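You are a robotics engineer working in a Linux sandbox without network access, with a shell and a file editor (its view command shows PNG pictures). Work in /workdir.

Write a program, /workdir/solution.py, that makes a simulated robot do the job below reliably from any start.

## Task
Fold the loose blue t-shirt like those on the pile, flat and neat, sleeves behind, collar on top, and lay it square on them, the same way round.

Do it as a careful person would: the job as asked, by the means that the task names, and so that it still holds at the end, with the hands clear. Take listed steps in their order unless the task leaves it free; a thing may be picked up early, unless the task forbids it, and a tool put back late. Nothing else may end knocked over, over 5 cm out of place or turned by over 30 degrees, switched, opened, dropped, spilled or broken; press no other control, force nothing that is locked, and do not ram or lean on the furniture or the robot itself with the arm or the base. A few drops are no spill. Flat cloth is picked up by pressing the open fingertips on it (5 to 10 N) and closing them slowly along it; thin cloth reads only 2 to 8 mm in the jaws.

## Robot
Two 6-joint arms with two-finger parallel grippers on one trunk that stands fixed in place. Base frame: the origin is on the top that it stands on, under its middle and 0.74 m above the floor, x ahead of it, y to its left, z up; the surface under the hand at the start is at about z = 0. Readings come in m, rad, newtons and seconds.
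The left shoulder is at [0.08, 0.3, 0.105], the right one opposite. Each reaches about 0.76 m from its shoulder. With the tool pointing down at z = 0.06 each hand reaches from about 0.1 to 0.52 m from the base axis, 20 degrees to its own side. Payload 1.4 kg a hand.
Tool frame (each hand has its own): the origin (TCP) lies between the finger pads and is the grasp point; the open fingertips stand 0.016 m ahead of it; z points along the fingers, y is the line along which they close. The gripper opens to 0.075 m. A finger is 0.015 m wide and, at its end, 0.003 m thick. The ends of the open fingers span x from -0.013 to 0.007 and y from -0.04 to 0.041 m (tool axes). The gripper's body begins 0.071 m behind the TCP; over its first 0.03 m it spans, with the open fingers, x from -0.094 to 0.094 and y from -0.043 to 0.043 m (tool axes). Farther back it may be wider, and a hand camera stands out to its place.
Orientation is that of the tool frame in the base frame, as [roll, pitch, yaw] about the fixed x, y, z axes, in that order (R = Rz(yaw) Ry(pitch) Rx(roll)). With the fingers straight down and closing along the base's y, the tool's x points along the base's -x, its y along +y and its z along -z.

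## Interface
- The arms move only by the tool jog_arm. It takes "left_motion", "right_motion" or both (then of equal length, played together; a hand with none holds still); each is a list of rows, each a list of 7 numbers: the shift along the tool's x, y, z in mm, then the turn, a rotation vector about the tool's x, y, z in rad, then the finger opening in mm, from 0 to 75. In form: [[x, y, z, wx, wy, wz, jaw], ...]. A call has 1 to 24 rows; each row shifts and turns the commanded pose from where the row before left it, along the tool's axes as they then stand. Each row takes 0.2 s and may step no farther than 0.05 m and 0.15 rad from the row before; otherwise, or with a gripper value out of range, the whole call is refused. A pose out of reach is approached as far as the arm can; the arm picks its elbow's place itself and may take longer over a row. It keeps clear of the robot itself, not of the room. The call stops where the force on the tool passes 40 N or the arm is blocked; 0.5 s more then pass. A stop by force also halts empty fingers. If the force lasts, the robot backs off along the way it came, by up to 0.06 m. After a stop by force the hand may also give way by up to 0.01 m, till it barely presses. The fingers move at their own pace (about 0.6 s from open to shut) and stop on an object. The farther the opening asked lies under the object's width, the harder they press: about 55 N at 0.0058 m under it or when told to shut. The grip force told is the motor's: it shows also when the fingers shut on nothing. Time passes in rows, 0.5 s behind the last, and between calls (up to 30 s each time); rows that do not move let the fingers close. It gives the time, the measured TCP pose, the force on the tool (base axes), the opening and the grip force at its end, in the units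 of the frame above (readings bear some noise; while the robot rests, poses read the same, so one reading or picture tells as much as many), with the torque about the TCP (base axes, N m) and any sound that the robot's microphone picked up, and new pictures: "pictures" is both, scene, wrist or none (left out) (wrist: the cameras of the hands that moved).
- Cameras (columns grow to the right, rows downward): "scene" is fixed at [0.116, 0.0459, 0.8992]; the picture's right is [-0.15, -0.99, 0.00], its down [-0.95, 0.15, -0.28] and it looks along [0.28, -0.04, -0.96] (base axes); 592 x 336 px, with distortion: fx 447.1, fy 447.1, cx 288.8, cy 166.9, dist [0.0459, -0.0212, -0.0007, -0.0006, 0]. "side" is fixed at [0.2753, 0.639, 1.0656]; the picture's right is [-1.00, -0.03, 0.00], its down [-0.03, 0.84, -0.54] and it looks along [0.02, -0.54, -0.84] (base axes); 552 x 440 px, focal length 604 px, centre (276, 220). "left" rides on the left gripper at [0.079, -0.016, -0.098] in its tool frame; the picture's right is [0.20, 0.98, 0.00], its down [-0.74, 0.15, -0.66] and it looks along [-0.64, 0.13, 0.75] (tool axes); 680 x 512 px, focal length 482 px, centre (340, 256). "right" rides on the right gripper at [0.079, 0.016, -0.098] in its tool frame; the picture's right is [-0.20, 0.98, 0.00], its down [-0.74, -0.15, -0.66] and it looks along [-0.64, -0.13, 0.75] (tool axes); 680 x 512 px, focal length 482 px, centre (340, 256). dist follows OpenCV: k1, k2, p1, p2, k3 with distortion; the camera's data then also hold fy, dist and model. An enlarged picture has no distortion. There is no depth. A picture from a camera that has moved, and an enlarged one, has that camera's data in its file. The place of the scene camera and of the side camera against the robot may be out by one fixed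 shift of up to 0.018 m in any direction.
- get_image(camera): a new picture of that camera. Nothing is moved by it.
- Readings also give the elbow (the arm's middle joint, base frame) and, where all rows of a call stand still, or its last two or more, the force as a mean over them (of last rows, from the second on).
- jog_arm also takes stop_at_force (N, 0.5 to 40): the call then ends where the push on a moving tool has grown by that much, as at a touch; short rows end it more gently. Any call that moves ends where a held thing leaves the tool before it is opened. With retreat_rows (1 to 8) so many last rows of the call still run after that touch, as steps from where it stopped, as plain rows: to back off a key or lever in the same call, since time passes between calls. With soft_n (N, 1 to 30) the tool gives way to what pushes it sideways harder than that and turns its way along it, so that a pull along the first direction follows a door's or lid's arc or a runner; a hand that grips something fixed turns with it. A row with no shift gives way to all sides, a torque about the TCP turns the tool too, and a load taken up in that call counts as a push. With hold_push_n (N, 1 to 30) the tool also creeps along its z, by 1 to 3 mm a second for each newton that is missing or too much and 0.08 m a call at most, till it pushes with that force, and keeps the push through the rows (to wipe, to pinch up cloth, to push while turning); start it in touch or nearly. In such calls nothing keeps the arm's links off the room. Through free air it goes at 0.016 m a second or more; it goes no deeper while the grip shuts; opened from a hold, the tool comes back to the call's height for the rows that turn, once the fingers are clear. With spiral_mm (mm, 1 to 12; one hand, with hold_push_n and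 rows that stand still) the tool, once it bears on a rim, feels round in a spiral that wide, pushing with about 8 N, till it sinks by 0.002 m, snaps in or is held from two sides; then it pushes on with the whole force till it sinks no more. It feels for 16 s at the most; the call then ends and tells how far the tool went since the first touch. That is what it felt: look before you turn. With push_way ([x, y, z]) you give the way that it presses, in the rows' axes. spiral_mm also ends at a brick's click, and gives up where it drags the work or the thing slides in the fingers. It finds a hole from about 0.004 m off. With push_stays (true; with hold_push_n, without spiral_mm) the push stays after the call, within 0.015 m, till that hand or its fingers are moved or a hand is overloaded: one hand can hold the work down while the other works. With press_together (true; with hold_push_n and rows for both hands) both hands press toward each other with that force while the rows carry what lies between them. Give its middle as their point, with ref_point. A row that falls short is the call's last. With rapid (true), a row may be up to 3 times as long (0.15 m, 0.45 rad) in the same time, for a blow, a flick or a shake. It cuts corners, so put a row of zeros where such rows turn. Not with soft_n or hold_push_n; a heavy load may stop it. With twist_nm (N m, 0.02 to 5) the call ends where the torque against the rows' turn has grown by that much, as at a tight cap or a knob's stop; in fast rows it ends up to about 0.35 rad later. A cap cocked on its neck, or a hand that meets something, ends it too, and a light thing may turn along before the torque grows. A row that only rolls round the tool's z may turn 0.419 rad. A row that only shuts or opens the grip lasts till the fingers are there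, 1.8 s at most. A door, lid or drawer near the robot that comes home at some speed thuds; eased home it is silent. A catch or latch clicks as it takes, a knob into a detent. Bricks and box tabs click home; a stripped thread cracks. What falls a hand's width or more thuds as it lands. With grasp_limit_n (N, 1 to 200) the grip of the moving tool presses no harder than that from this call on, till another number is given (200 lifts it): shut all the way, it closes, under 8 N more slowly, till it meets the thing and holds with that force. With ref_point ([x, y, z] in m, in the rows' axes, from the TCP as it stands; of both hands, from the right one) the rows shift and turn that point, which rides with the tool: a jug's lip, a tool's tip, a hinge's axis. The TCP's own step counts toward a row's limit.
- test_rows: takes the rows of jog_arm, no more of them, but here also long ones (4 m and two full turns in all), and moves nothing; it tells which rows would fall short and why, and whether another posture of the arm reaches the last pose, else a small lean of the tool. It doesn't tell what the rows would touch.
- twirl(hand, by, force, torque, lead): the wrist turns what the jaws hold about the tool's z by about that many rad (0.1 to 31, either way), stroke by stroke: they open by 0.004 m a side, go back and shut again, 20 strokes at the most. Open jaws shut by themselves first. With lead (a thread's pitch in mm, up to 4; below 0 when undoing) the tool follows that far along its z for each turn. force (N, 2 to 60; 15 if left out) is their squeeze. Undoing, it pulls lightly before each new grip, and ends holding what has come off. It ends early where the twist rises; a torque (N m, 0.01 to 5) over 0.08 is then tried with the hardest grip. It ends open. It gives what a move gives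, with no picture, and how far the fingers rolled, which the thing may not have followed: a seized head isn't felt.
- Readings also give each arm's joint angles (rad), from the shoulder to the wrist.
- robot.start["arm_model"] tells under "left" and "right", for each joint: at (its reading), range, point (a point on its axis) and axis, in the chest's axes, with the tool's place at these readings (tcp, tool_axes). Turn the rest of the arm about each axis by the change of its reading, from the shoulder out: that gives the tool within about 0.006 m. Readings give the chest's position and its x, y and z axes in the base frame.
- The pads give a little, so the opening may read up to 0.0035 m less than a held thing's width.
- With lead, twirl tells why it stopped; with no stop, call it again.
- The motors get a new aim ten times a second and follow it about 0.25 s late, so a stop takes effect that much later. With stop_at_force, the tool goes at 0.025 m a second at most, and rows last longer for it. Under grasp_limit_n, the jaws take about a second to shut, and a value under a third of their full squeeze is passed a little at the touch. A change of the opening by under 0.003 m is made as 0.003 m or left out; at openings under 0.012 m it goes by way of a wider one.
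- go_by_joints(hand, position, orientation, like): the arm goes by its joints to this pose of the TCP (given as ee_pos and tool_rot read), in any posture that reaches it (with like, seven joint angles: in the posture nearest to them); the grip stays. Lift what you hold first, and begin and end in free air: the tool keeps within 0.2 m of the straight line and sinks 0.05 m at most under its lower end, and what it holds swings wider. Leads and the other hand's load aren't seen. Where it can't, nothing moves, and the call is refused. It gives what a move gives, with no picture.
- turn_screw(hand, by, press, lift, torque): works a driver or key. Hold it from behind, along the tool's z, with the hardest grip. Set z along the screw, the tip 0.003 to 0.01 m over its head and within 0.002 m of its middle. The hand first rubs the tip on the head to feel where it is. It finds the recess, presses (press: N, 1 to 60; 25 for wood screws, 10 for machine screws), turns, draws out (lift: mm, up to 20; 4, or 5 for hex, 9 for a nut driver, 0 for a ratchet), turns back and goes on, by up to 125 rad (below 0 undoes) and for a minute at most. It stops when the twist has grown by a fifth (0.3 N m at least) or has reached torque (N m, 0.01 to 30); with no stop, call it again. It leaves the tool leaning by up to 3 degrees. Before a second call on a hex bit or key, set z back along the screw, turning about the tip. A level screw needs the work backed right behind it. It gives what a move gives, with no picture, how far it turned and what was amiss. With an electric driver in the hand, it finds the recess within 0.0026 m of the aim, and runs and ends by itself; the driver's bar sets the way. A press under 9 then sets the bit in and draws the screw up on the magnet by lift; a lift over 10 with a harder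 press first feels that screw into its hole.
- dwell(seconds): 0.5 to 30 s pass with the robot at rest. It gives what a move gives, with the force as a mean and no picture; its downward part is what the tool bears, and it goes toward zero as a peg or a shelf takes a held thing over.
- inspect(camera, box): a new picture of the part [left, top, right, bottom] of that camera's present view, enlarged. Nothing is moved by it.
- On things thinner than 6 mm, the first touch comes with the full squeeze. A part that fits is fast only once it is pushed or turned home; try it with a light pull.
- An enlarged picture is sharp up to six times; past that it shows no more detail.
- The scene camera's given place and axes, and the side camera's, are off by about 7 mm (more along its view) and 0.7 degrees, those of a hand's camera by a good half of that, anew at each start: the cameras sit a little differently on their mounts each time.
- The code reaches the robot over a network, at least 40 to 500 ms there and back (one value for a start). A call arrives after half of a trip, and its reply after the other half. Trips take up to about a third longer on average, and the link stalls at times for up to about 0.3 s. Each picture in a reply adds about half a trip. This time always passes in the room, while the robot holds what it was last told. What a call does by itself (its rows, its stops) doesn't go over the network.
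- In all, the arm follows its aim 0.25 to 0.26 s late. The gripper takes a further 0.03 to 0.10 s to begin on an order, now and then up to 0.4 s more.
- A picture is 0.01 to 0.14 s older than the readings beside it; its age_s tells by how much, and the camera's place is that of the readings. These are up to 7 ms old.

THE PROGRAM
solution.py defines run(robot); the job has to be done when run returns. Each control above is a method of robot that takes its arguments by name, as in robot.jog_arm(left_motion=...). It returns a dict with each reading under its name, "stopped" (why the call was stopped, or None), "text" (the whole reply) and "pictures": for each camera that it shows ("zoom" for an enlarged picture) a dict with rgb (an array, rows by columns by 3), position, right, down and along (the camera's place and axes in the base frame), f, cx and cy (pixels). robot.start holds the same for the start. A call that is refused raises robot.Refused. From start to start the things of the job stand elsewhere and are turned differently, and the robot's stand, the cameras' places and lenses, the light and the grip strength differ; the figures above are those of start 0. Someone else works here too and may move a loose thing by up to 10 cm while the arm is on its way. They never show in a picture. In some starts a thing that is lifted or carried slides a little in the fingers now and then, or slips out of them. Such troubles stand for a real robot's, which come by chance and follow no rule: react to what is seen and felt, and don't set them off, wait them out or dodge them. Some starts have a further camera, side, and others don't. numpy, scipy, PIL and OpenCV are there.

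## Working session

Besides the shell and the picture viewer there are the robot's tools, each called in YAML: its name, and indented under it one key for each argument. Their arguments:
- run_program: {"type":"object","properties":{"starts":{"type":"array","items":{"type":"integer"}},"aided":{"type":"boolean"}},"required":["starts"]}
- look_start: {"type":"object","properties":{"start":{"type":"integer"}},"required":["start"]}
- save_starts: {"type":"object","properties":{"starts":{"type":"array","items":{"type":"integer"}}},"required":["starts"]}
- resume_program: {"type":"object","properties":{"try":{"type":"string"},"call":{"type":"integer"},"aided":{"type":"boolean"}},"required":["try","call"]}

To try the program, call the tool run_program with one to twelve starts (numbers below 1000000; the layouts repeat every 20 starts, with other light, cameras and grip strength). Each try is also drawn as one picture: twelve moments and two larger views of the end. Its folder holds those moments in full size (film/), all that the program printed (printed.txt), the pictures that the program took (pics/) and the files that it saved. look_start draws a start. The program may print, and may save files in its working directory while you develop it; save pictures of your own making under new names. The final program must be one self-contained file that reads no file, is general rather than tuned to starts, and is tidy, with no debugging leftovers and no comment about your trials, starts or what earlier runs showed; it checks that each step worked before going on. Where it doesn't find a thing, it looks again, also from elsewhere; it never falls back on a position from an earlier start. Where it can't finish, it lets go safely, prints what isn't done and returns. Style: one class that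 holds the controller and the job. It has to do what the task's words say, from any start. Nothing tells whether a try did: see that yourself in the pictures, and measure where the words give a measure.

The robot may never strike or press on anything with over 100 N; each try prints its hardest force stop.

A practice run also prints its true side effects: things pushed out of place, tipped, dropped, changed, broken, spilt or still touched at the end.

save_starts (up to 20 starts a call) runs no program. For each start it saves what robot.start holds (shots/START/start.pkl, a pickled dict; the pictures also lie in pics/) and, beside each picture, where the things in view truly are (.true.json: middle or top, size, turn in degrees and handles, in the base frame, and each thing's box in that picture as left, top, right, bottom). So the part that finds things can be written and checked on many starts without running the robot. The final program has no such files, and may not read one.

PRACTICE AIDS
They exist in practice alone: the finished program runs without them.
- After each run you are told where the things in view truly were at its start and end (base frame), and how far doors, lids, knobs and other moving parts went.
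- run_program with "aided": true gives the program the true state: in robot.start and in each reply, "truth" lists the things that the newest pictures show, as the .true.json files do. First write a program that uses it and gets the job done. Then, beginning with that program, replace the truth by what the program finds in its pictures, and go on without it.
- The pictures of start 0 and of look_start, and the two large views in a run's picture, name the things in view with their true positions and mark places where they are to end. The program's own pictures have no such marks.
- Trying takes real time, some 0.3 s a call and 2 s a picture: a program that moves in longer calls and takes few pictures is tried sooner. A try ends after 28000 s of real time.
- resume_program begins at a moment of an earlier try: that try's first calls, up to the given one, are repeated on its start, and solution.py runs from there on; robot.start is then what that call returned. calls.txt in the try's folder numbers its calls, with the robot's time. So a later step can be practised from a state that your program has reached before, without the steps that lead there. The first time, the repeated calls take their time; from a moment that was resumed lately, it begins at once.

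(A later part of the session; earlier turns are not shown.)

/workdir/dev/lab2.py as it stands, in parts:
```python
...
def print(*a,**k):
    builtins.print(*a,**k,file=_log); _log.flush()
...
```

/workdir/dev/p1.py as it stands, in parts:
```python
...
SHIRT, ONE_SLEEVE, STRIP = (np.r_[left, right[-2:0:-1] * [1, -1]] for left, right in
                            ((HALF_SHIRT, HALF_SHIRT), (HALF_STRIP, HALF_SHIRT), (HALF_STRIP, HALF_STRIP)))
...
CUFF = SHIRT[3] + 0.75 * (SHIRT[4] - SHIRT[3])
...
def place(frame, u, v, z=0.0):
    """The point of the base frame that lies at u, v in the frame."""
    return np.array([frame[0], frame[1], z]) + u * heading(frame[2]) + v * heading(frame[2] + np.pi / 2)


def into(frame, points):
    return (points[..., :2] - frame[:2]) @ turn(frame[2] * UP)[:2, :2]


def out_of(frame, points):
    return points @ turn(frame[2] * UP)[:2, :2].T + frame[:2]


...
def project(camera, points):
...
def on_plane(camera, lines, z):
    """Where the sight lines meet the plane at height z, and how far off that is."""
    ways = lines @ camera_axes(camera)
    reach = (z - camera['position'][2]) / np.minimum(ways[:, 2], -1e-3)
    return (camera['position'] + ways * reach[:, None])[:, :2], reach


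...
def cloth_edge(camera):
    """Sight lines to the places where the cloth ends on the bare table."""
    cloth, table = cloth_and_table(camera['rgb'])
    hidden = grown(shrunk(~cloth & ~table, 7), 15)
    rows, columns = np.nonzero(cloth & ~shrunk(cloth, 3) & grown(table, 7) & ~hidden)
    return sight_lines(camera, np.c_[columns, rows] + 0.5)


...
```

View /tmp/a.png

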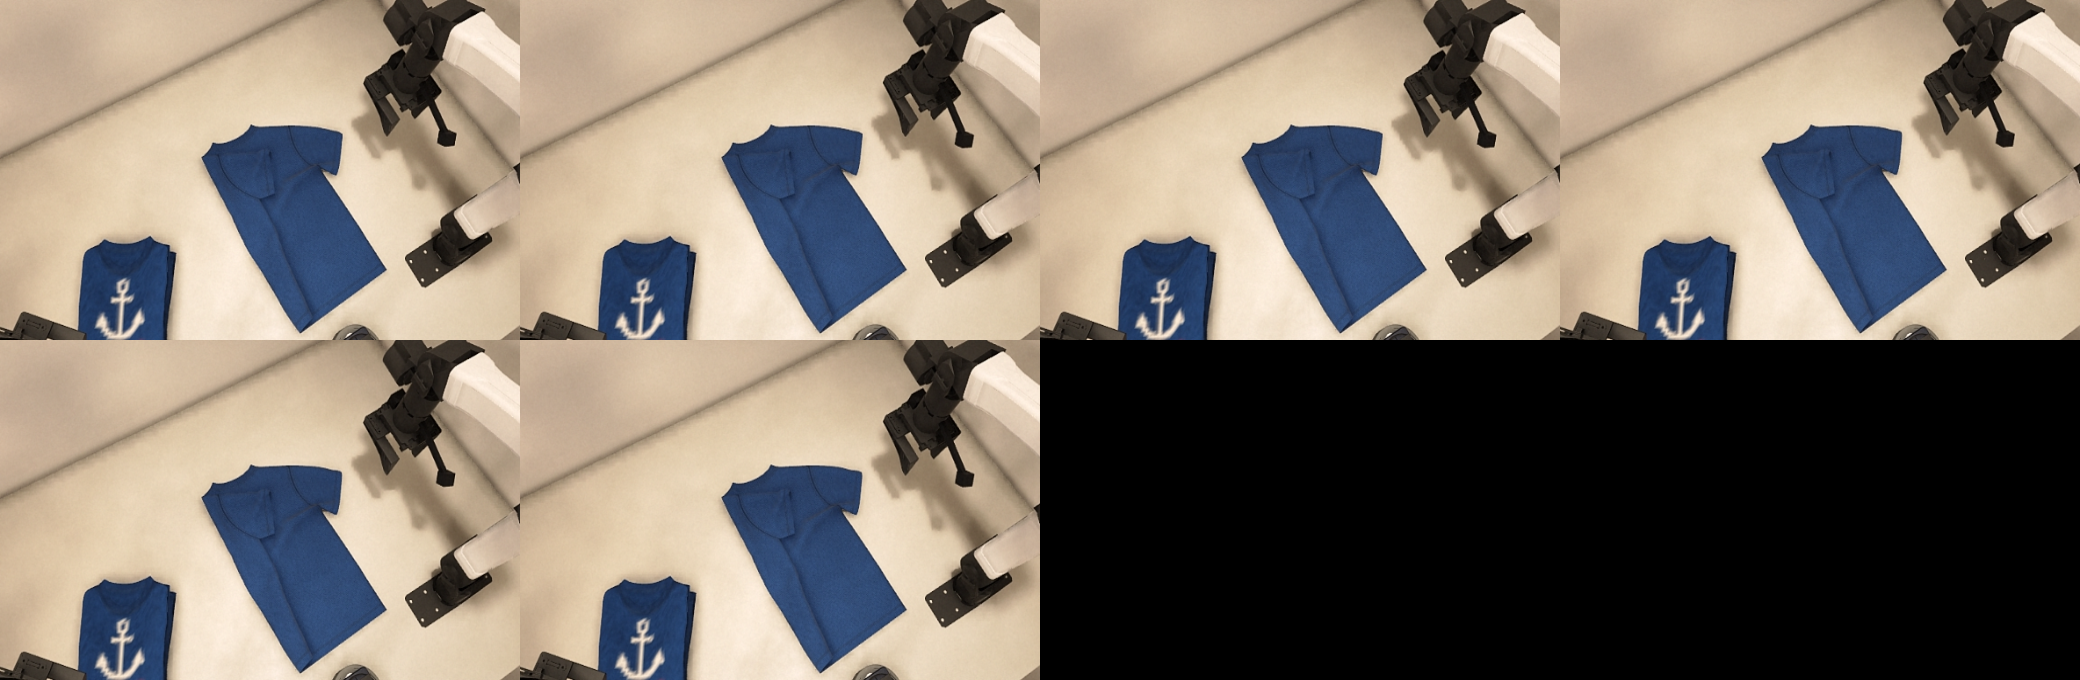

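```bash
cd /workdir; grep -A1 "lay_flap.pinch\|lay_flap.carry\|pinch.hover" runs/048_start344/log.txt | grep "^ \|carry" | cut -c1-100; cat > /tmp/t.py <<'E'
import json,glob,re,sys,os
exec(open('/workdir/dev/p1.py').read())
np.set_printoptions(precision=3,suppress=True,linewidth=200)
def load(f):
    c=json.load(open(f[:-4]+'.json')); c={k:(np.array(v) if isinstance(v,list) else v) for k,v in c.items()}; c['rgb']=cv2.imread(f)[...,::-1].copy(); return c
c=load(sorted(glob.glob('runs/048_start344/*find_shirt_scene.png'))[2]); fr=np.array([0.085,0.013,-0.014])
pts=on_plane(c,cloth_edge(c),0.003)[0]; e=into(fr,pts)*[1,-1]; r=e[cKDTree(e).query(CUFF)[1]]; print(CUFF,r,place(fr,r[0],-r[1]))
S=4; im=cv2.resize(c['rgb'][...,::-1],None,fx=S,fy=S)
P=lambda p:(project(c,np.c_[p,np.full(len(p),0.003)])*S).astype(np.int32)
for p in P(pts): cv2.circle(im,tuple(p),1,(0,0,255),-1)
cv2.polylines(im,[P(out_of(fr,ONE_SLEEVE))],True,(0,255,0),1)
cv2.imwrite('/tmp/a.png',im[350:1000,1000:1800])
E
python3 /tmp/t.py
```

```text
    r p[ 396 -240   65] err[ 0 -1  1] rot[0 0 1] F[-6 -2 -1] w46.0
    r p[ 395 -237   19] err[-1  1  0] rot[0 0 0] F[ 0 -2  5] w46.0
    r p[ 408 -228   18] err[9 6 0] rot[ 1 -2  0] F[-5  0  0] w34.3
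    r p[ 409 -221   14] err[ 9  3 -1] rot[ 1 -1  0] F[-4 -1  0] w0.0
    r p[ 393 -237   65] err[-1  1  1] rot[0 0 1] F[-5 -1 -2] w46.0
    r p[ 394 -235   19] err[0 3 0] rot[0 0 0] F[ 0 -1  5] w46.0
    r p[ 406 -226   19] err[9 7 1] rot[ 1 -2  0] F[-7  0 -1] w34.1
    r p[ 408 -223   15] err[ 8  1 -1] rot[ 0 -2 -1] F[-6 -1  0] w0.7
    r p[ 394 -239   65] err[ 0 -1  1] rot[0 0 1] F[-6  0 -2] w46.0
    r p[ 395 -236   19] err[0 2 0] rot[0 0 0] F[ 0 -1  5] w46.0
    r p[ 407 -227   19] err[10  6  1] rot[ 1 -2  0] F[-6 -1  0] w34.1
    r p[ 407 -220   15] err[8 4 0] rot[ 1 -2  0] F[-7  0  0] w1.8
fold_side.lay_flap.carry rt79 t156.5 
    r p[437  51  53] err[ 5  0 13] rot[ 8 -9 -1] F[0 1 2] w0.0
    r p[ 398 -240   65] err[ 2 -1  1] rot[0 0 1] F[-6  0 -2] w46.0
    r p[ 397 -237   19] err[1 3 0] rot[1 0 0] F[-2 -1  5] w46.0
    r p[ 409 -228   18] err[9 7 0] rot[ 1 -2  0] F[-5 -1  0] w34.1
    r p[ 409 -223   14] err[ 8  3 -1] rot[ 0 -2  0] F[-6  0  0] w0.0
    r p[ 397 -240   65] err[ 0 -1  1] rot[0 0 1] F[-6 -1 -1] w45.7
    r p[ 398 -237   19] err[ 2  3 -1] rot[1 0 0] F[2 0 7] w45.7
    r p[ 411 -227   20] err[11  7  1] rot[ 1 -2  0] F[-5 -1  0] w34.3
    r p[ 409 -223   14] err[10  3 -1] rot[ 1 -2  0] F[-6 -1  0] w0.0
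[0.315 0.246] [0.313 0.246] [ 0.395 -0.237  0.   ]
```

View /tmp/a.png

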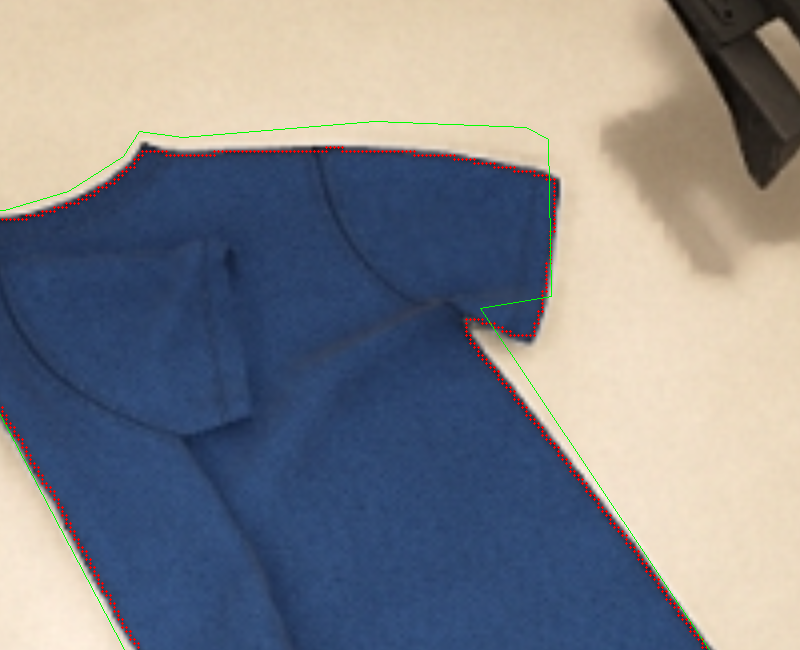

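```bash
cd /workdir && wc dev/p1.py dev/p2.py && cat dev/mk.sh && cat dev/p1.py
```

```text
  517  3121 23644 dev/p1.py
  617  4155 33308 dev/p2.py
 1134  7276 56952 total
cd /workdir; (cat dev/p1.py dev/p2.py dev/lab2.py; cat dev/$1.py) > solution.py
"""Folds a t-shirt that lies face down and lays it on a pile of folded ones.

A frame is (x, y, yaw) on the table. In a frame, u runs toward the collar and v to the left of it.
A pose of a hand is (position, rotation, jaw opening in mm, force that it exerts in N).
"""
import cv2
import numpy as np
from scipy.optimize import least_squares, lsq_linear
from scipy.spatial import cKDTree
from scipy.spatial.transform import Rotation

HANDS = ('left', 'right')
SIDE = {'left': 1, 'right': -1}
UP = np.array([0.0, 0.0, 1.0])
DOWN = np.diag([-1.0, 1.0, -1.0])
FREE = np.zeros(3)

# The arm: its moving joints, their stiffness (N m / rad) and how far friction makes them trail (rad).
JOINTS = [0, 1, 3, 4, 5, 6]
STIFFNESS = np.array([80.0, 80.0, 80.0, 10.0, 10.0, 10.0])
LAG_RISING = np.array([0.007, 0.013, 0.015, 0.018, 0.018, 0.020])
LAG_FALLING = np.array([0.007, 0.013, 0.023, 0.018, 0.018, 0.020])
TIP = 0.016

# Likely size of the unknown errors: a camera's shift and turn, then an arm's base shift and joint offsets.
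SCENE_SPREAD = np.repeat([0.012, 0.01], 3)
HAND_SPREAD = np.repeat([0.003, 0.006, 0.02, 0.03, 0.03], 3)

# The cut of the shirt, from the middle of its hem.
HALF_SHIRT = np.array([(0, 0), (0, 0.1665), (0.263, 0.1675), (0.2505, 0.206), (0.336, 0.260), (0.349, 0.253),
                       (0.393, 0.178), (0.436, 0.074), (0.451, 0.054), (0.441, 0.038), (0.435, 0)])
FOLD_LINE = 0.094
HALF_STRIP = np.r_[[(0, 0), (0, FOLD_LINE), (0.428, FOLD_LINE)], HALF_SHIRT[7:]]
# Its outline when flat, with the left side folded in, and with both; and its size when folded in two.
SHIRT, ONE_SLEEVE, STRIP = (np.r_[left, right[-2:0:-1] * [1, -1]] for left, right in
                            ((HALF_SHIRT, HALF_SHIRT), (HALF_STRIP, HALF_SHIRT), (HALF_STRIP, HALF_STRIP)))
FOLDED = np.array([0.229, 0.189])

# For a side fold: where the cuff is held, the cloth that the bend takes up, and how far the cuff is drawn toward
# the collar so that the side of the body follows it.
CUFF = SHIRT[3] + 0.75 * (SHIRT[4] - SHIRT[3])
BEND = 0.017
SKEW = 0.031

# The angle at which the jaws stand across a shoulder's corner.
SPLAY = 0.45

# The height of the pile, and how far a neat shirt's size and edges may differ from the pile's.
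PILE_TOP = 0.042
NEAT = 0.025

# Where both arms can work on the shirt, and how far it may be set aside from there to clear the pile.
WORK = np.array([0.08, 0.02, 0.0])
ASIDE = np.array([0.0, -0.04, -0.18])

# In the folded shirt's frame: where it is held to be dragged, and the point that it then swivels about.
GRIP = np.array([-0.035, 0.088])
PIVOT = GRIP * (1 - 0.17 / np.linalg.norm(GRIP))
# How far the dragged shirt trails behind the hand (u, v, yaw), and how far the drag turns its top layer.
TRAIL = (-0.001, 0.015, 0.06)
PRINT_SKEW = 0.045

# The foot of the left arm, with a margin.
LEFT_FOOT = np.array([(0.0, 0.24), (0.0, 0.36), (0.122, 0.36), (0.122, 0.24)])

# Spots that the left hand's camera is held over to search the table.
LOOKOUTS = np.array([(0.27, 0.47, 0), (0.45, 0.35, 0), (0.4, 0.05, 0), (0.22, 0.1, 0)])

# The part of the table that is mapped, and the map's cell.
MAP_LOW, MAP_HIGH, CELL = np.array([0.0, -0.42]), np.array([0.74, 0.76]), 0.002
MAP_X, MAP_Y = np.meshgrid(*(np.arange(low, high, CELL) for low, high in zip(MAP_LOW, MAP_HIGH)), indexing='ij')


def turn(vector):
    return cv2.Rodrigues(np.asarray(vector, float))[0]


def turn_vector(matrix):
    return Rotation.from_matrix(matrix).as_rotvec()


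def wrapped(angle):
    return (angle + np.pi) % (2 * np.pi) - np.pi


def heading(yaw):
    return np.array([np.cos(yaw), np.sin(yaw), 0.0])


def tool(yaw, lean=0.0, toward=0.0):
    """A tool turned by yaw whose fingers lean out of the vertical in the direction 'toward'."""
    return turn(-lean * heading(toward + np.pi / 2)) @ turn(yaw * UP) @ DOWN


def holding(tip, R):
    """The pose of a shut hand with its fingertips at this point."""
    return tip - TIP * R[:, 2], R, 0, FREE


def place(frame, u, v, z=0.0):
    """The point of the base frame that lies at u, v in the frame."""
    return np.array([frame[0], frame[1], z]) + u * heading(frame[2]) + v * heading(frame[2] + np.pi / 2)


def into(frame, points):
    return (points[..., :2] - frame[:2]) @ turn(frame[2] * UP)[:2, :2]


def out_of(frame, points):
    return points @ turn(frame[2] * UP)[:2, :2].T + frame[:2]


def shifted(frame, u, v=0.0, angle=0.0):
    return np.r_[place(frame, u, v)[:2], frame[2] + angle]


def swivelled(frame, pivot, angle):
    """The frame turned about one of its own points."""
    yaw = frame[2] + angle
    return np.r_[out_of(frame, pivot) - out_of(np.array([0, 0, yaw]), pivot), yaw]


def agree(a, b, distance, angle):
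    """Whether two frames lie that close together."""
    return np.hypot(*(a - b)[:2]) < distance and abs(wrapped(a[2] - b[2])) < angle


def box(size):
    return np.array([(-1, -1), (-1, 1), (1, 1), (1, -1)]) * size / 2


def misfit(a, b, size):
    """How far the corners of a box of that size in one frame lie from their places in the other."""
    return np.abs(into(b, out_of(a, box(size))) - box(size)).max()


def encloses(polygon, point):
    return cv2.pointPolygonTest(polygon.astype(np.float32), tuple(map(float, point)), False) >= 0


def apart(a, b):
    """The gap between two convex polygons; below zero where they overlap."""
    edges = np.r_[a - np.roll(a, 1, 0), b - np.roll(b, 1, 0)]
    normals = edges[:, ::-1] * [1, -1] / np.linalg.norm(edges, axis=1)[:, None]
    on_a, on_b = a @ normals.T, b @ normals.T
    return max((on_a.min(0) - on_b.max(0)).max(), (on_b.min(0) - on_a.max(0)).max())


def outline_gap(polygon):
    """A function that gives the signed distance of points from the polygon's outline."""
    ends = zip(polygon, np.roll(polygon, -1, 0))
    dots = np.concatenate([np.linspace(a, b, int(np.linalg.norm(b - a) / 0.001) + 1, endpoint=False) for a, b in ends])
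    normals = (np.roll(dots, -1, 0) - np.roll(dots, 1, 0))[:, ::-1] * [-1, 1]
    tree = cKDTree(dots)

    def gap(points):
        distance, nearest = tree.query(points)
        offset = np.sum((points - dots[nearest]) * normals[nearest], 1) / np.linalg.norm(normals[nearest], axis=1)
        return np.where(distance > 0.002, np.copysign(distance, offset), offset)
    return gap


def camera_axes(camera):
    return np.array([camera['right'], camera['down'], camera['along']])


def project(camera, points):
    offset = np.asarray(points, float) - camera['position']
    depth = np.maximum(offset @ camera['along'], 1e-6)
    x, y = offset @ camera['right'] / depth, offset @ camera['down'] / depth
    if 'dist' in camera:
        k1, k2, p1, p2, k3 = camera['dist']
        r2 = np.minimum(x * x + y * y, 1.5)
        gain = 1 + r2 * (k1 + r2 * (k2 + r2 * k3))
        x, y = x * gain + 2 * p1 * x * y + p2 * (r2 + 2 * x * x), y * gain + p1 * (r2 + 2 * y * y) + 2 * p2 * x * y
    return np.stack([camera['cx'] + camera['f'] * x, camera['cy'] + camera.get('fy', camera['f']) * y], -1)


def sight_lines(camera, pixels):
    if not len(pixels):
        return np.zeros((0, 3))
    lens = np.array([[camera['f'], 0, camera['cx']], [0, camera.get('fy', camera['f']), camera['cy']], [0, 0, 1.0]])
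    flat = cv2.undistortPoints(pixels[:, None], lens, np.array(camera.get('dist', np.zeros(5)), float))[:, 0]
    return np.c_[flat, np.ones(len(flat))]


def on_plane(camera, lines, z):
    """Where the sight lines meet the plane at height z, and how far off that is."""
    ways = lines @ camera_axes(camera)
    reach = (z - camera['position'][2]) / np.minimum(ways[:, 2], -1e-3)
    return (camera['position'] + ways * reach[:, None])[:, :2], reach


def top_view(camera, image, z):
    """The image laid on the plane at height z: rows along x, columns along y, zero where unseen."""
    cells = np.stack([MAP_X, MAP_Y, np.full_like(MAP_X, z)], -1)
    pixel = np.clip(project(camera, cells) - 0.5, -9, 1e4).astype(np.float32)
    return cv2.remap(image.astype(np.float32), pixel[..., 0], pixel[..., 1], cv2.INTER_LINEAR)


def map_points(mask):
    return np.argwhere(mask) * CELL + MAP_LOW


def map_mask(polygon):
    corners = np.round((polygon - MAP_LOW) / CELL)[:, ::-1].astype(np.int32)
    return cv2.fillPoly(np.zeros(MAP_X.shape, np.uint8), [corners], 1) > 0


def grown(mask, size):
    return cv2.dilate(mask.astype(np.uint8), np.ones((size, size))) > 0


def shrunk(mask, size):
    return cv2.erode(mask.astype(np.uint8), np.ones((size, size))) > 0


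def cloth_and_table(rgb, share=0.36):
    """Masks of cloth and table, parted at that share of the way from the table's hue to the cloth's blue."""
    smooth = cv2.GaussianBlur(rgb.astype(np.float32), (0, 0), 0.8)
    light = smooth[..., 0] / np.percentile(smooth[..., 0], 90)
    blue = (smooth[..., 2] - smooth[..., 0]) / (smooth.sum(-1) + 30)
    blue -= np.median(blue[light > 0.7])
    cloth = grown(shrunk(blue > share * np.median(np.r_[0.3, blue[blue > 0.15]]), 5), 5)
    return cloth, (light > 0.5) & ~cloth


def cloth_edge(camera):
    """Sight lines to the places where the cloth ends on the bare table."""
    cloth, table = cloth_and_table(camera['rgb'])
    hidden = grown(shrunk(~cloth & ~table, 7), 15)
    rows, columns = np.nonzero(cloth & ~shrunk(cloth, 3) & grown(table, 7) & ~hidden)
    return sight_lines(camera, np.c_[columns, rows] + 0.5)


def pattern(weights, frame):
    """The cells of a map that carry weight, as points in the frame, and their shares of the weight."""
    return into(frame, map_points(weights != 0)), weights[weights != 0] / np.abs(weights).sum()


def outline_pattern(polygon):
    """A pattern of cloth inside the polygon and table round it."""
    frame = np.r_[(MAP_LOW + MAP_HIGH) / 2 - polygon.mean(0), 0]
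    inside = map_mask(out_of(frame, polygon))
    return pattern(2.0 * inside - grown(inside, 19), frame)


def best_match(evidence, points, weights, yaws, step=1):
    """The frame in which a pattern agrees best with the map of evidence, and its score (1 at best)."""
    cell = step * CELL
    half = int(np.linalg.norm(points, axis=1).max() / cell) + 2
    coarse = cv2.blur(evidence, (step, step))[::step, ::step]
    best = (-np.inf, None)
    for yaw in yaws:
        kernel = np.zeros((2 * half + 1, 2 * half + 1), np.float32)
        np.add.at(kernel, tuple(np.round(out_of(np.array([0, 0, yaw]), points) / cell).astype(int).T + half), weights)
        score = cv2.filter2D(coarse, -1, kernel, borderType=cv2.BORDER_CONSTANT)
        at = np.unravel_index(score.argmax(), score.shape)
        if score[at] > best[0]:
            best = (score[at], np.r_[MAP_LOW + cell * np.array(at), wrapped(yaw)])
    return best[1], float(best[0])


def silhouette(evidence, spot):
    """The outline of the piece of cloth that lies at the spot or nearest to it; None if there is none."""
    cloth = grown(shrunk(evidence > 0.3, 3), 3).astype(np.uint8)
    shapes = cv2.findContours(cloth, cv2.RETR_EXTERNAL, cv2.CHAIN_APPROX_NONE)[0]
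    shapes = [(shape[:, 0, ::-1] * CELL + MAP_LOW).astype(np.float32) for shape in shapes]
    return max((shape for shape in shapes if cv2.contourArea(shape) > 0.012), default=None,
               key=lambda shape: cv2.pointPolygonTest(shape, (float(spot[0]), float(spot[1])), True))


def rectangle(outline, yaw):
    """The frame and size of the rectangle along the outline's straight sides that is turned least from yaw."""
    hull = cv2.convexHull(outline)[:, 0]
    sides = (hull - np.roll(hull, 1, 0)) @ [1, 1j]
    for sharpness in (0, 3, 3):
        slants = np.exp(4j * (np.angle(sides) - yaw))
        yaw += np.angle(np.sum(np.abs(sides) * np.exp(sharpness * slants.real) * slants)) / 4
    flat = into(np.array([0, 0, yaw]), hull)
    middle = out_of(np.array([0, 0, yaw]), (flat.min(0) + flat.max(0)) / 2)
    return np.r_[middle, wrapped(yaw)], np.ptp(flat, axis=0) + CELL


def mirrored(point):
    """Where a point of the shirt's left side comes to lie when that is folded in."""
    return np.array([point[0], 2 * FOLD_LINE + BEND - point[1]])


def flanks(edge, u):
    """How far to the left of its frame the strip's left and right edges lie at u. An unseen one follows the other."""
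    near = edge[np.abs(edge[:, 0] - u) < 0.02, 1]
    lines = np.array([FOLD_LINE, -FOLD_LINE])
    offsets = [near[np.abs(near - v) < 0.08] - v for v in lines]
    return lines + [np.median(seen if len(seen) > 3 else np.concatenate([[0], *offsets])) for seen in offsets]


def centred(frame, edge, low, high):
    """The frame set on the line that runs midway between the strip's flanks at u = low and u = high."""
    slope, v = np.polyfit([low, high], [flanks(edge, low).mean(), flanks(edge, high).mean()], 1)
    return shifted(frame, 0, v, slope)


class ShirtFolder:
    """The controller and the job. A step that cannot be finished raises RuntimeError."""

    def __init__(self, robot):
        self.robot = robot
        self.last = robot.start
        self.errors = {'scene': np.zeros(6), 'left': np.zeros(15), 'right': np.zeros(15)}
        self.model, self.aim, self.q, self.lag, self.jaw = {}, {}, {}, {}, {}
        chest = np.array(robot.start['chest position'])
        for hand in HANDS:
            m = robot.start['arm_model'][hand]
            axes = np.array(m['axis'])[JOINTS]
            self.model[hand] = dict(
                at=np.array(m['at'])[JOINTS], range=np.array(m['range'])[JOINTS],
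                point=np.array(m['point'])[JOINTS] + chest, axis=axes / np.linalg.norm(axes, axis=1)[:, None],
                tcp=np.array(m['tcp']) + chest, tool=Rotation.from_matrix(np.array(m['tool_axes']).T).as_matrix())
            self.jaw[hand] = min(75.0, 1000 * self.last[hand + '_gripper_width'])
        camera = robot.start['pictures']['left']
        p, R, _ = self.forward('left', self.joints('left'))
        self.mount = R.T @ (camera['position'] - p), R.T @ camera_axes(camera).T
        self.cut = SHIRT
        self.bare = self.outline = self.motif = None
        self.watched = np.ones(MAP_X.shape, bool)

    # Kinematics

    def forward(self, hand, q):
        """The tool's pose as the robot reads it at these joint angles, and its Jacobian."""
        m = self.model[hand]
        R, t = np.eye(3), np.zeros(3)
        points, axes = np.empty((6, 3)), np.empty((6, 3))
        for i in range(6):
            points[i], axes[i] = R @ m['point'][i] + t, R @ m['axis'][i]
            step = turn(axes[i] * (q[i] - m['at'][i]))
            R, t = step @ R, step @ (t - points[i]) + points[i]
        p = R @ m['tcp'] + t
        return p, R @ m['tool'], np.r_[np.cross(axes, p - points).T, axes.T]

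    def actual(self, hand, q):
        """The same with the arm's errors put right."""
        p, R, J = self.forward(hand, q + self.errors[hand][9:])
        return p + self.errors[hand][6:9], R, J

    def inverse(self, hand, p, R, q=None):
        """Joint angles that truly reach p, as near to the rotation R as the arm can be there."""
        m = self.model[hand]
        if q is None:
            q = m['at'].copy()
            radial = self.radial(hand, p)
            q[0] = radial * m['axis'][0, 2]
            q[5] = np.clip(wrapped(np.arctan2(-R[0, 1], R[1, 1]) - radial) * m['axis'][5, 2], -2, 2)
        weight = np.array([1, 1, 1, 0.05, 0.05, 0.05])
        low, high = m['range'][:, 0] + 0.05, m['range'][:, 1] - 0.05
        low[2], high[3] = 0.6, 1.38
        q = np.clip(q, low, high)
        for _ in range(30):
            at, rot, J = self.actual(hand, q)
            error = np.r_[p - at, cv2.Rodrigues(R @ rot.T)[0].ravel()] * weight
            change = lsq_linear(np.r_[J * weight[:, None], 1e-3 * np.eye(6)], np.r_[error, np.zeros(6)], method='bvls',
                                bounds=(np.maximum(low - q, -0.4), np.minimum(high - q, 0.4))).x
            q = q + change
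            if np.abs(change).max() < 2e-3:
                break
        return q

    def radial(self, hand, p):
        base = self.model[hand]['point'][0]
        return np.arctan2(p[1] - base[1], p[0] - base[0])

    def reach(self, hand, p):
        return np.hypot(*(p[:2] - self.model[hand]['point'][0, :2]))

    def handy_yaw(self, hand, p, yaw):
        """This yaw or its opposite, whichever twists the wrist less at p."""
        radial = self.radial(hand, p)
        return radial + wrapped(2 * (yaw - radial)) / 2

    def joints(self, hand):
        return np.array(self.last[hand + '_joint angles'])[JOINTS]

    def measured(self, hand):
        return self.actual(hand, self.joints(hand))[:2]

    def planned(self, hand):
        return self.actual(hand, self.q[hand])[:2]

    # Motion

    def anchor(self, hand):
        """Gives the arm an absolute aim where it stands, so that the relative rows start from a known pose."""
        self.q[hand], self.lag[hand] = self.joints(hand), np.zeros(6)
        p, R = np.array(self.last[hand + '_ee_pos']), self.last[hand + '_tool_rot']
        self.aim[hand] = (p, Rotation.from_euler('xyz', R).as_matrix())
        self.last = self.robot.go_by_joints(hand=hand, position=p.tolist(), orientation=list(R))

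    def motor_aim(self, hand, p, R, force):
        """The pose to command so that the soft joints, with their friction, reach p and R and exert the force."""
        q = self.inverse(hand, p, R, self.q[hand])
        self.lag[hand] = np.clip(self.lag[hand] + 4 * (q - self.q[hand]), -LAG_FALLING, LAG_RISING)
        self.q[hand] = q
        give = force @ self.actual(hand, q)[2][:3] / STIFFNESS
        limits = self.model[hand]['range']
        return self.forward(hand, np.clip(q + self.lag[hand] + give, limits[:, 0] + 0.01, limits[:, 1] - 0.01))[:2]

    def play(self, paths, **options):
        """Moves the hands together along their lists of poses; says if they got there. A stop resets both aims."""
        rows = {hand: [] for hand in paths}
        for k in range(max(map(len, paths.values()))):
            steps = {hand: path[min(k, len(path) - 1)] for hand, path in paths.items()}
            aims = {hand: self.motor_aim(hand, p, R, force) for hand, (p, R, _, force) in steps.items()}
            parts = int(max(max(np.linalg.norm(p - self.aim[hand][0]) / 0.049,
                                np.linalg.norm(turn_vector(self.aim[hand][1].T @ R)) / 0.148)
                            for hand, (p, R) in aims.items())) + 1
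            for hand, (p, R) in aims.items():
                p0, R0 = self.aim[hand]
                spin = turn_vector(R0.T @ R) / parts
                self.jaw[hand] = float(steps[hand][2])
                for i in range(parts):
                    shift = (R0 @ turn(spin * i)).T @ (p - p0) * 1000 / parts
                    rows[hand].append([*map(float, shift), *map(float, spin), self.jaw[hand]])
                self.aim[hand] = (p, R)
        for i in range(0, len(rows[hand]), 24):
            self.last = self.robot.jog_arm(**{hand + '_motion': rows[hand][i:i + 24] for hand in rows}, **options)
            if self.last['stopped'] or 'out of reach' in self.last['text']:
                for hand in HANDS:
                    self.anchor(hand)
                return False
        return True

    def line(self, hand, *stops, step=0.025, start=None):
        """Poses along straight lines through the stops."""
        p0, R0, jaw0, force0 = start or (*self.planned(hand), self.jaw[hand], FREE)
        path = []
        for p, R, jaw, force in stops:
            spin = turn_vector(R0.T @ R)
            n = int(max(np.linalg.norm(p - p0) / step, np.linalg.norm(spin) / 0.11)) + 1
            path += [(p0 + (p - p0) * t, R0 @ turn(spin * t), jaw0 + (jaw - jaw0) * t, force0 + (force - force0) * t)
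                     for t in np.arange(1, n + 1) / n]
            p0, R0, jaw0, force0 = p, R, jaw, force
        return path

    def swing(self, hand, p, R, jaw):
        """Poses of a free move by the joints that doesn't dip on its way."""
        q0, q1 = self.q[hand], self.inverse(hand, p, R)
        p0, R0, _ = self.actual(hand, q0)
        p1, R1, _ = self.actual(hand, q1)
        n = int(max(np.linalg.norm(p1 - p0) / 0.036, np.linalg.norm(turn_vector(R0.T @ R1)) / 0.115)) + 1
        path = []
        for t in np.arange(1, n + 1) / n:
            at, rot, _ = self.actual(hand, q0 + (q1 - q0) * t)
            at[2] = max(at[2], p0[2] + (p1[2] - p0[2]) * t)
            path.append((at, rot, jaw, FREE))
        return path

    @staticmethod
    def touching(spot, R, jaw):
        """The TCP's place when the middle of the fingertips is over the spot and their lowest corner at its height."""
        return spot - TIP * R[:, 2] + UP * (abs(R[2, 1]) * (jaw / 2000 + 0.002) + abs(R[2, 0]) * 0.005)

    # Seeing

    def snap(self, name):
        picture = self.robot.get_image(camera=name)['pictures'][name]
        return dict(picture, name=name, q=self.joints(name) if name in HANDS else None)

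    def corrected(self, view):
        """The picture with its camera's errors put right."""
        name, errors = view['name'], self.errors[view['name']]
        if name in HANDS:
            p, R, _ = self.forward(name, view['q'])
            true_p, true_R, _ = self.actual(name, view['q'])
            position = true_p + true_R @ (R.T @ (view['position'] - p) + errors[:3])
            rotation = true_R @ turn(errors[3:6]) @ R.T
        else:
            position, rotation = view['position'] + errors[:3], turn(errors[3:6])
        return dict(view, position=position, **{axis: rotation @ view[axis] for axis in ('right', 'down', 'along')})

    def evidence(self, view, z):
        """A map that is 1 on cloth, -1 on the table and 0 where neither is seen."""
        cloth, table = cloth_and_table(view['rgb'])
        return top_view(self.corrected(view), 1.0 * cloth - table, z)

    def fit_cameras(self, views, shirt):
        """Fits the errors of these cameras and arms to the flat shirt's outline; gives each picture's agreement."""
        gap = outline_gap(SHIRT)
        names = sorted({view['name'] for view in views})
        spreads = [HAND_SPREAD if name in HANDS else SCENE_SPREAD for name in names]
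        sightings = []
        for view in views:
            lines = cloth_edge(view)
            points, reach = on_plane(self.corrected(view), lines, 0.002)
            leeway = 0.025 + 0.12 * reach * (view['name'] in HANDS)
            chosen = np.flatnonzero(np.abs(gap(into(shirt, points))) < np.minimum(leeway, 0.09))
            chosen = chosen[::len(chosen) // 150 + 1]
            noise = 0.0005 + 0.008 * reach[chosen] ** 2 if view['name'] in HANDS else 0.001
            sightings.append((view, lines[chosen], noise))

        def gaps(x):
            for name, spread, part in zip(names, spreads, np.split(x[3:], np.cumsum([len(s) for s in spreads]))):
                self.errors[name] = part * spread
            frame = shirt + 0.01 * x[:3]
            return [gap(into(frame, on_plane(self.corrected(view), lines, 0.002)[0])) / noise
                    for view, lines, noise in sightings]

        def cost(x, scale):
            off = np.concatenate(gaps(x))
            drift = [self.actual(view['name'], view['q'])[0] - self.forward(view['name'], view['q'])[0]
                     for view in views if view['name'] in HANDS]
            return np.r_[off / np.sqrt(1 + np.abs(off) / scale + (off / scale) ** 2), 4 * x[3:], 400 * np.ravel(drift)]

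        x = np.concatenate([np.zeros(3)] + [self.errors[name] / spread for name, spread in zip(names, spreads)])
        for scale in (30, 8, 3):
            x = least_squares(cost, x, args=(scale,), max_nfev=8).x
        return [np.mean(np.abs(m) < 4) if len(m) else 0.0 for m in gaps(x)]
```

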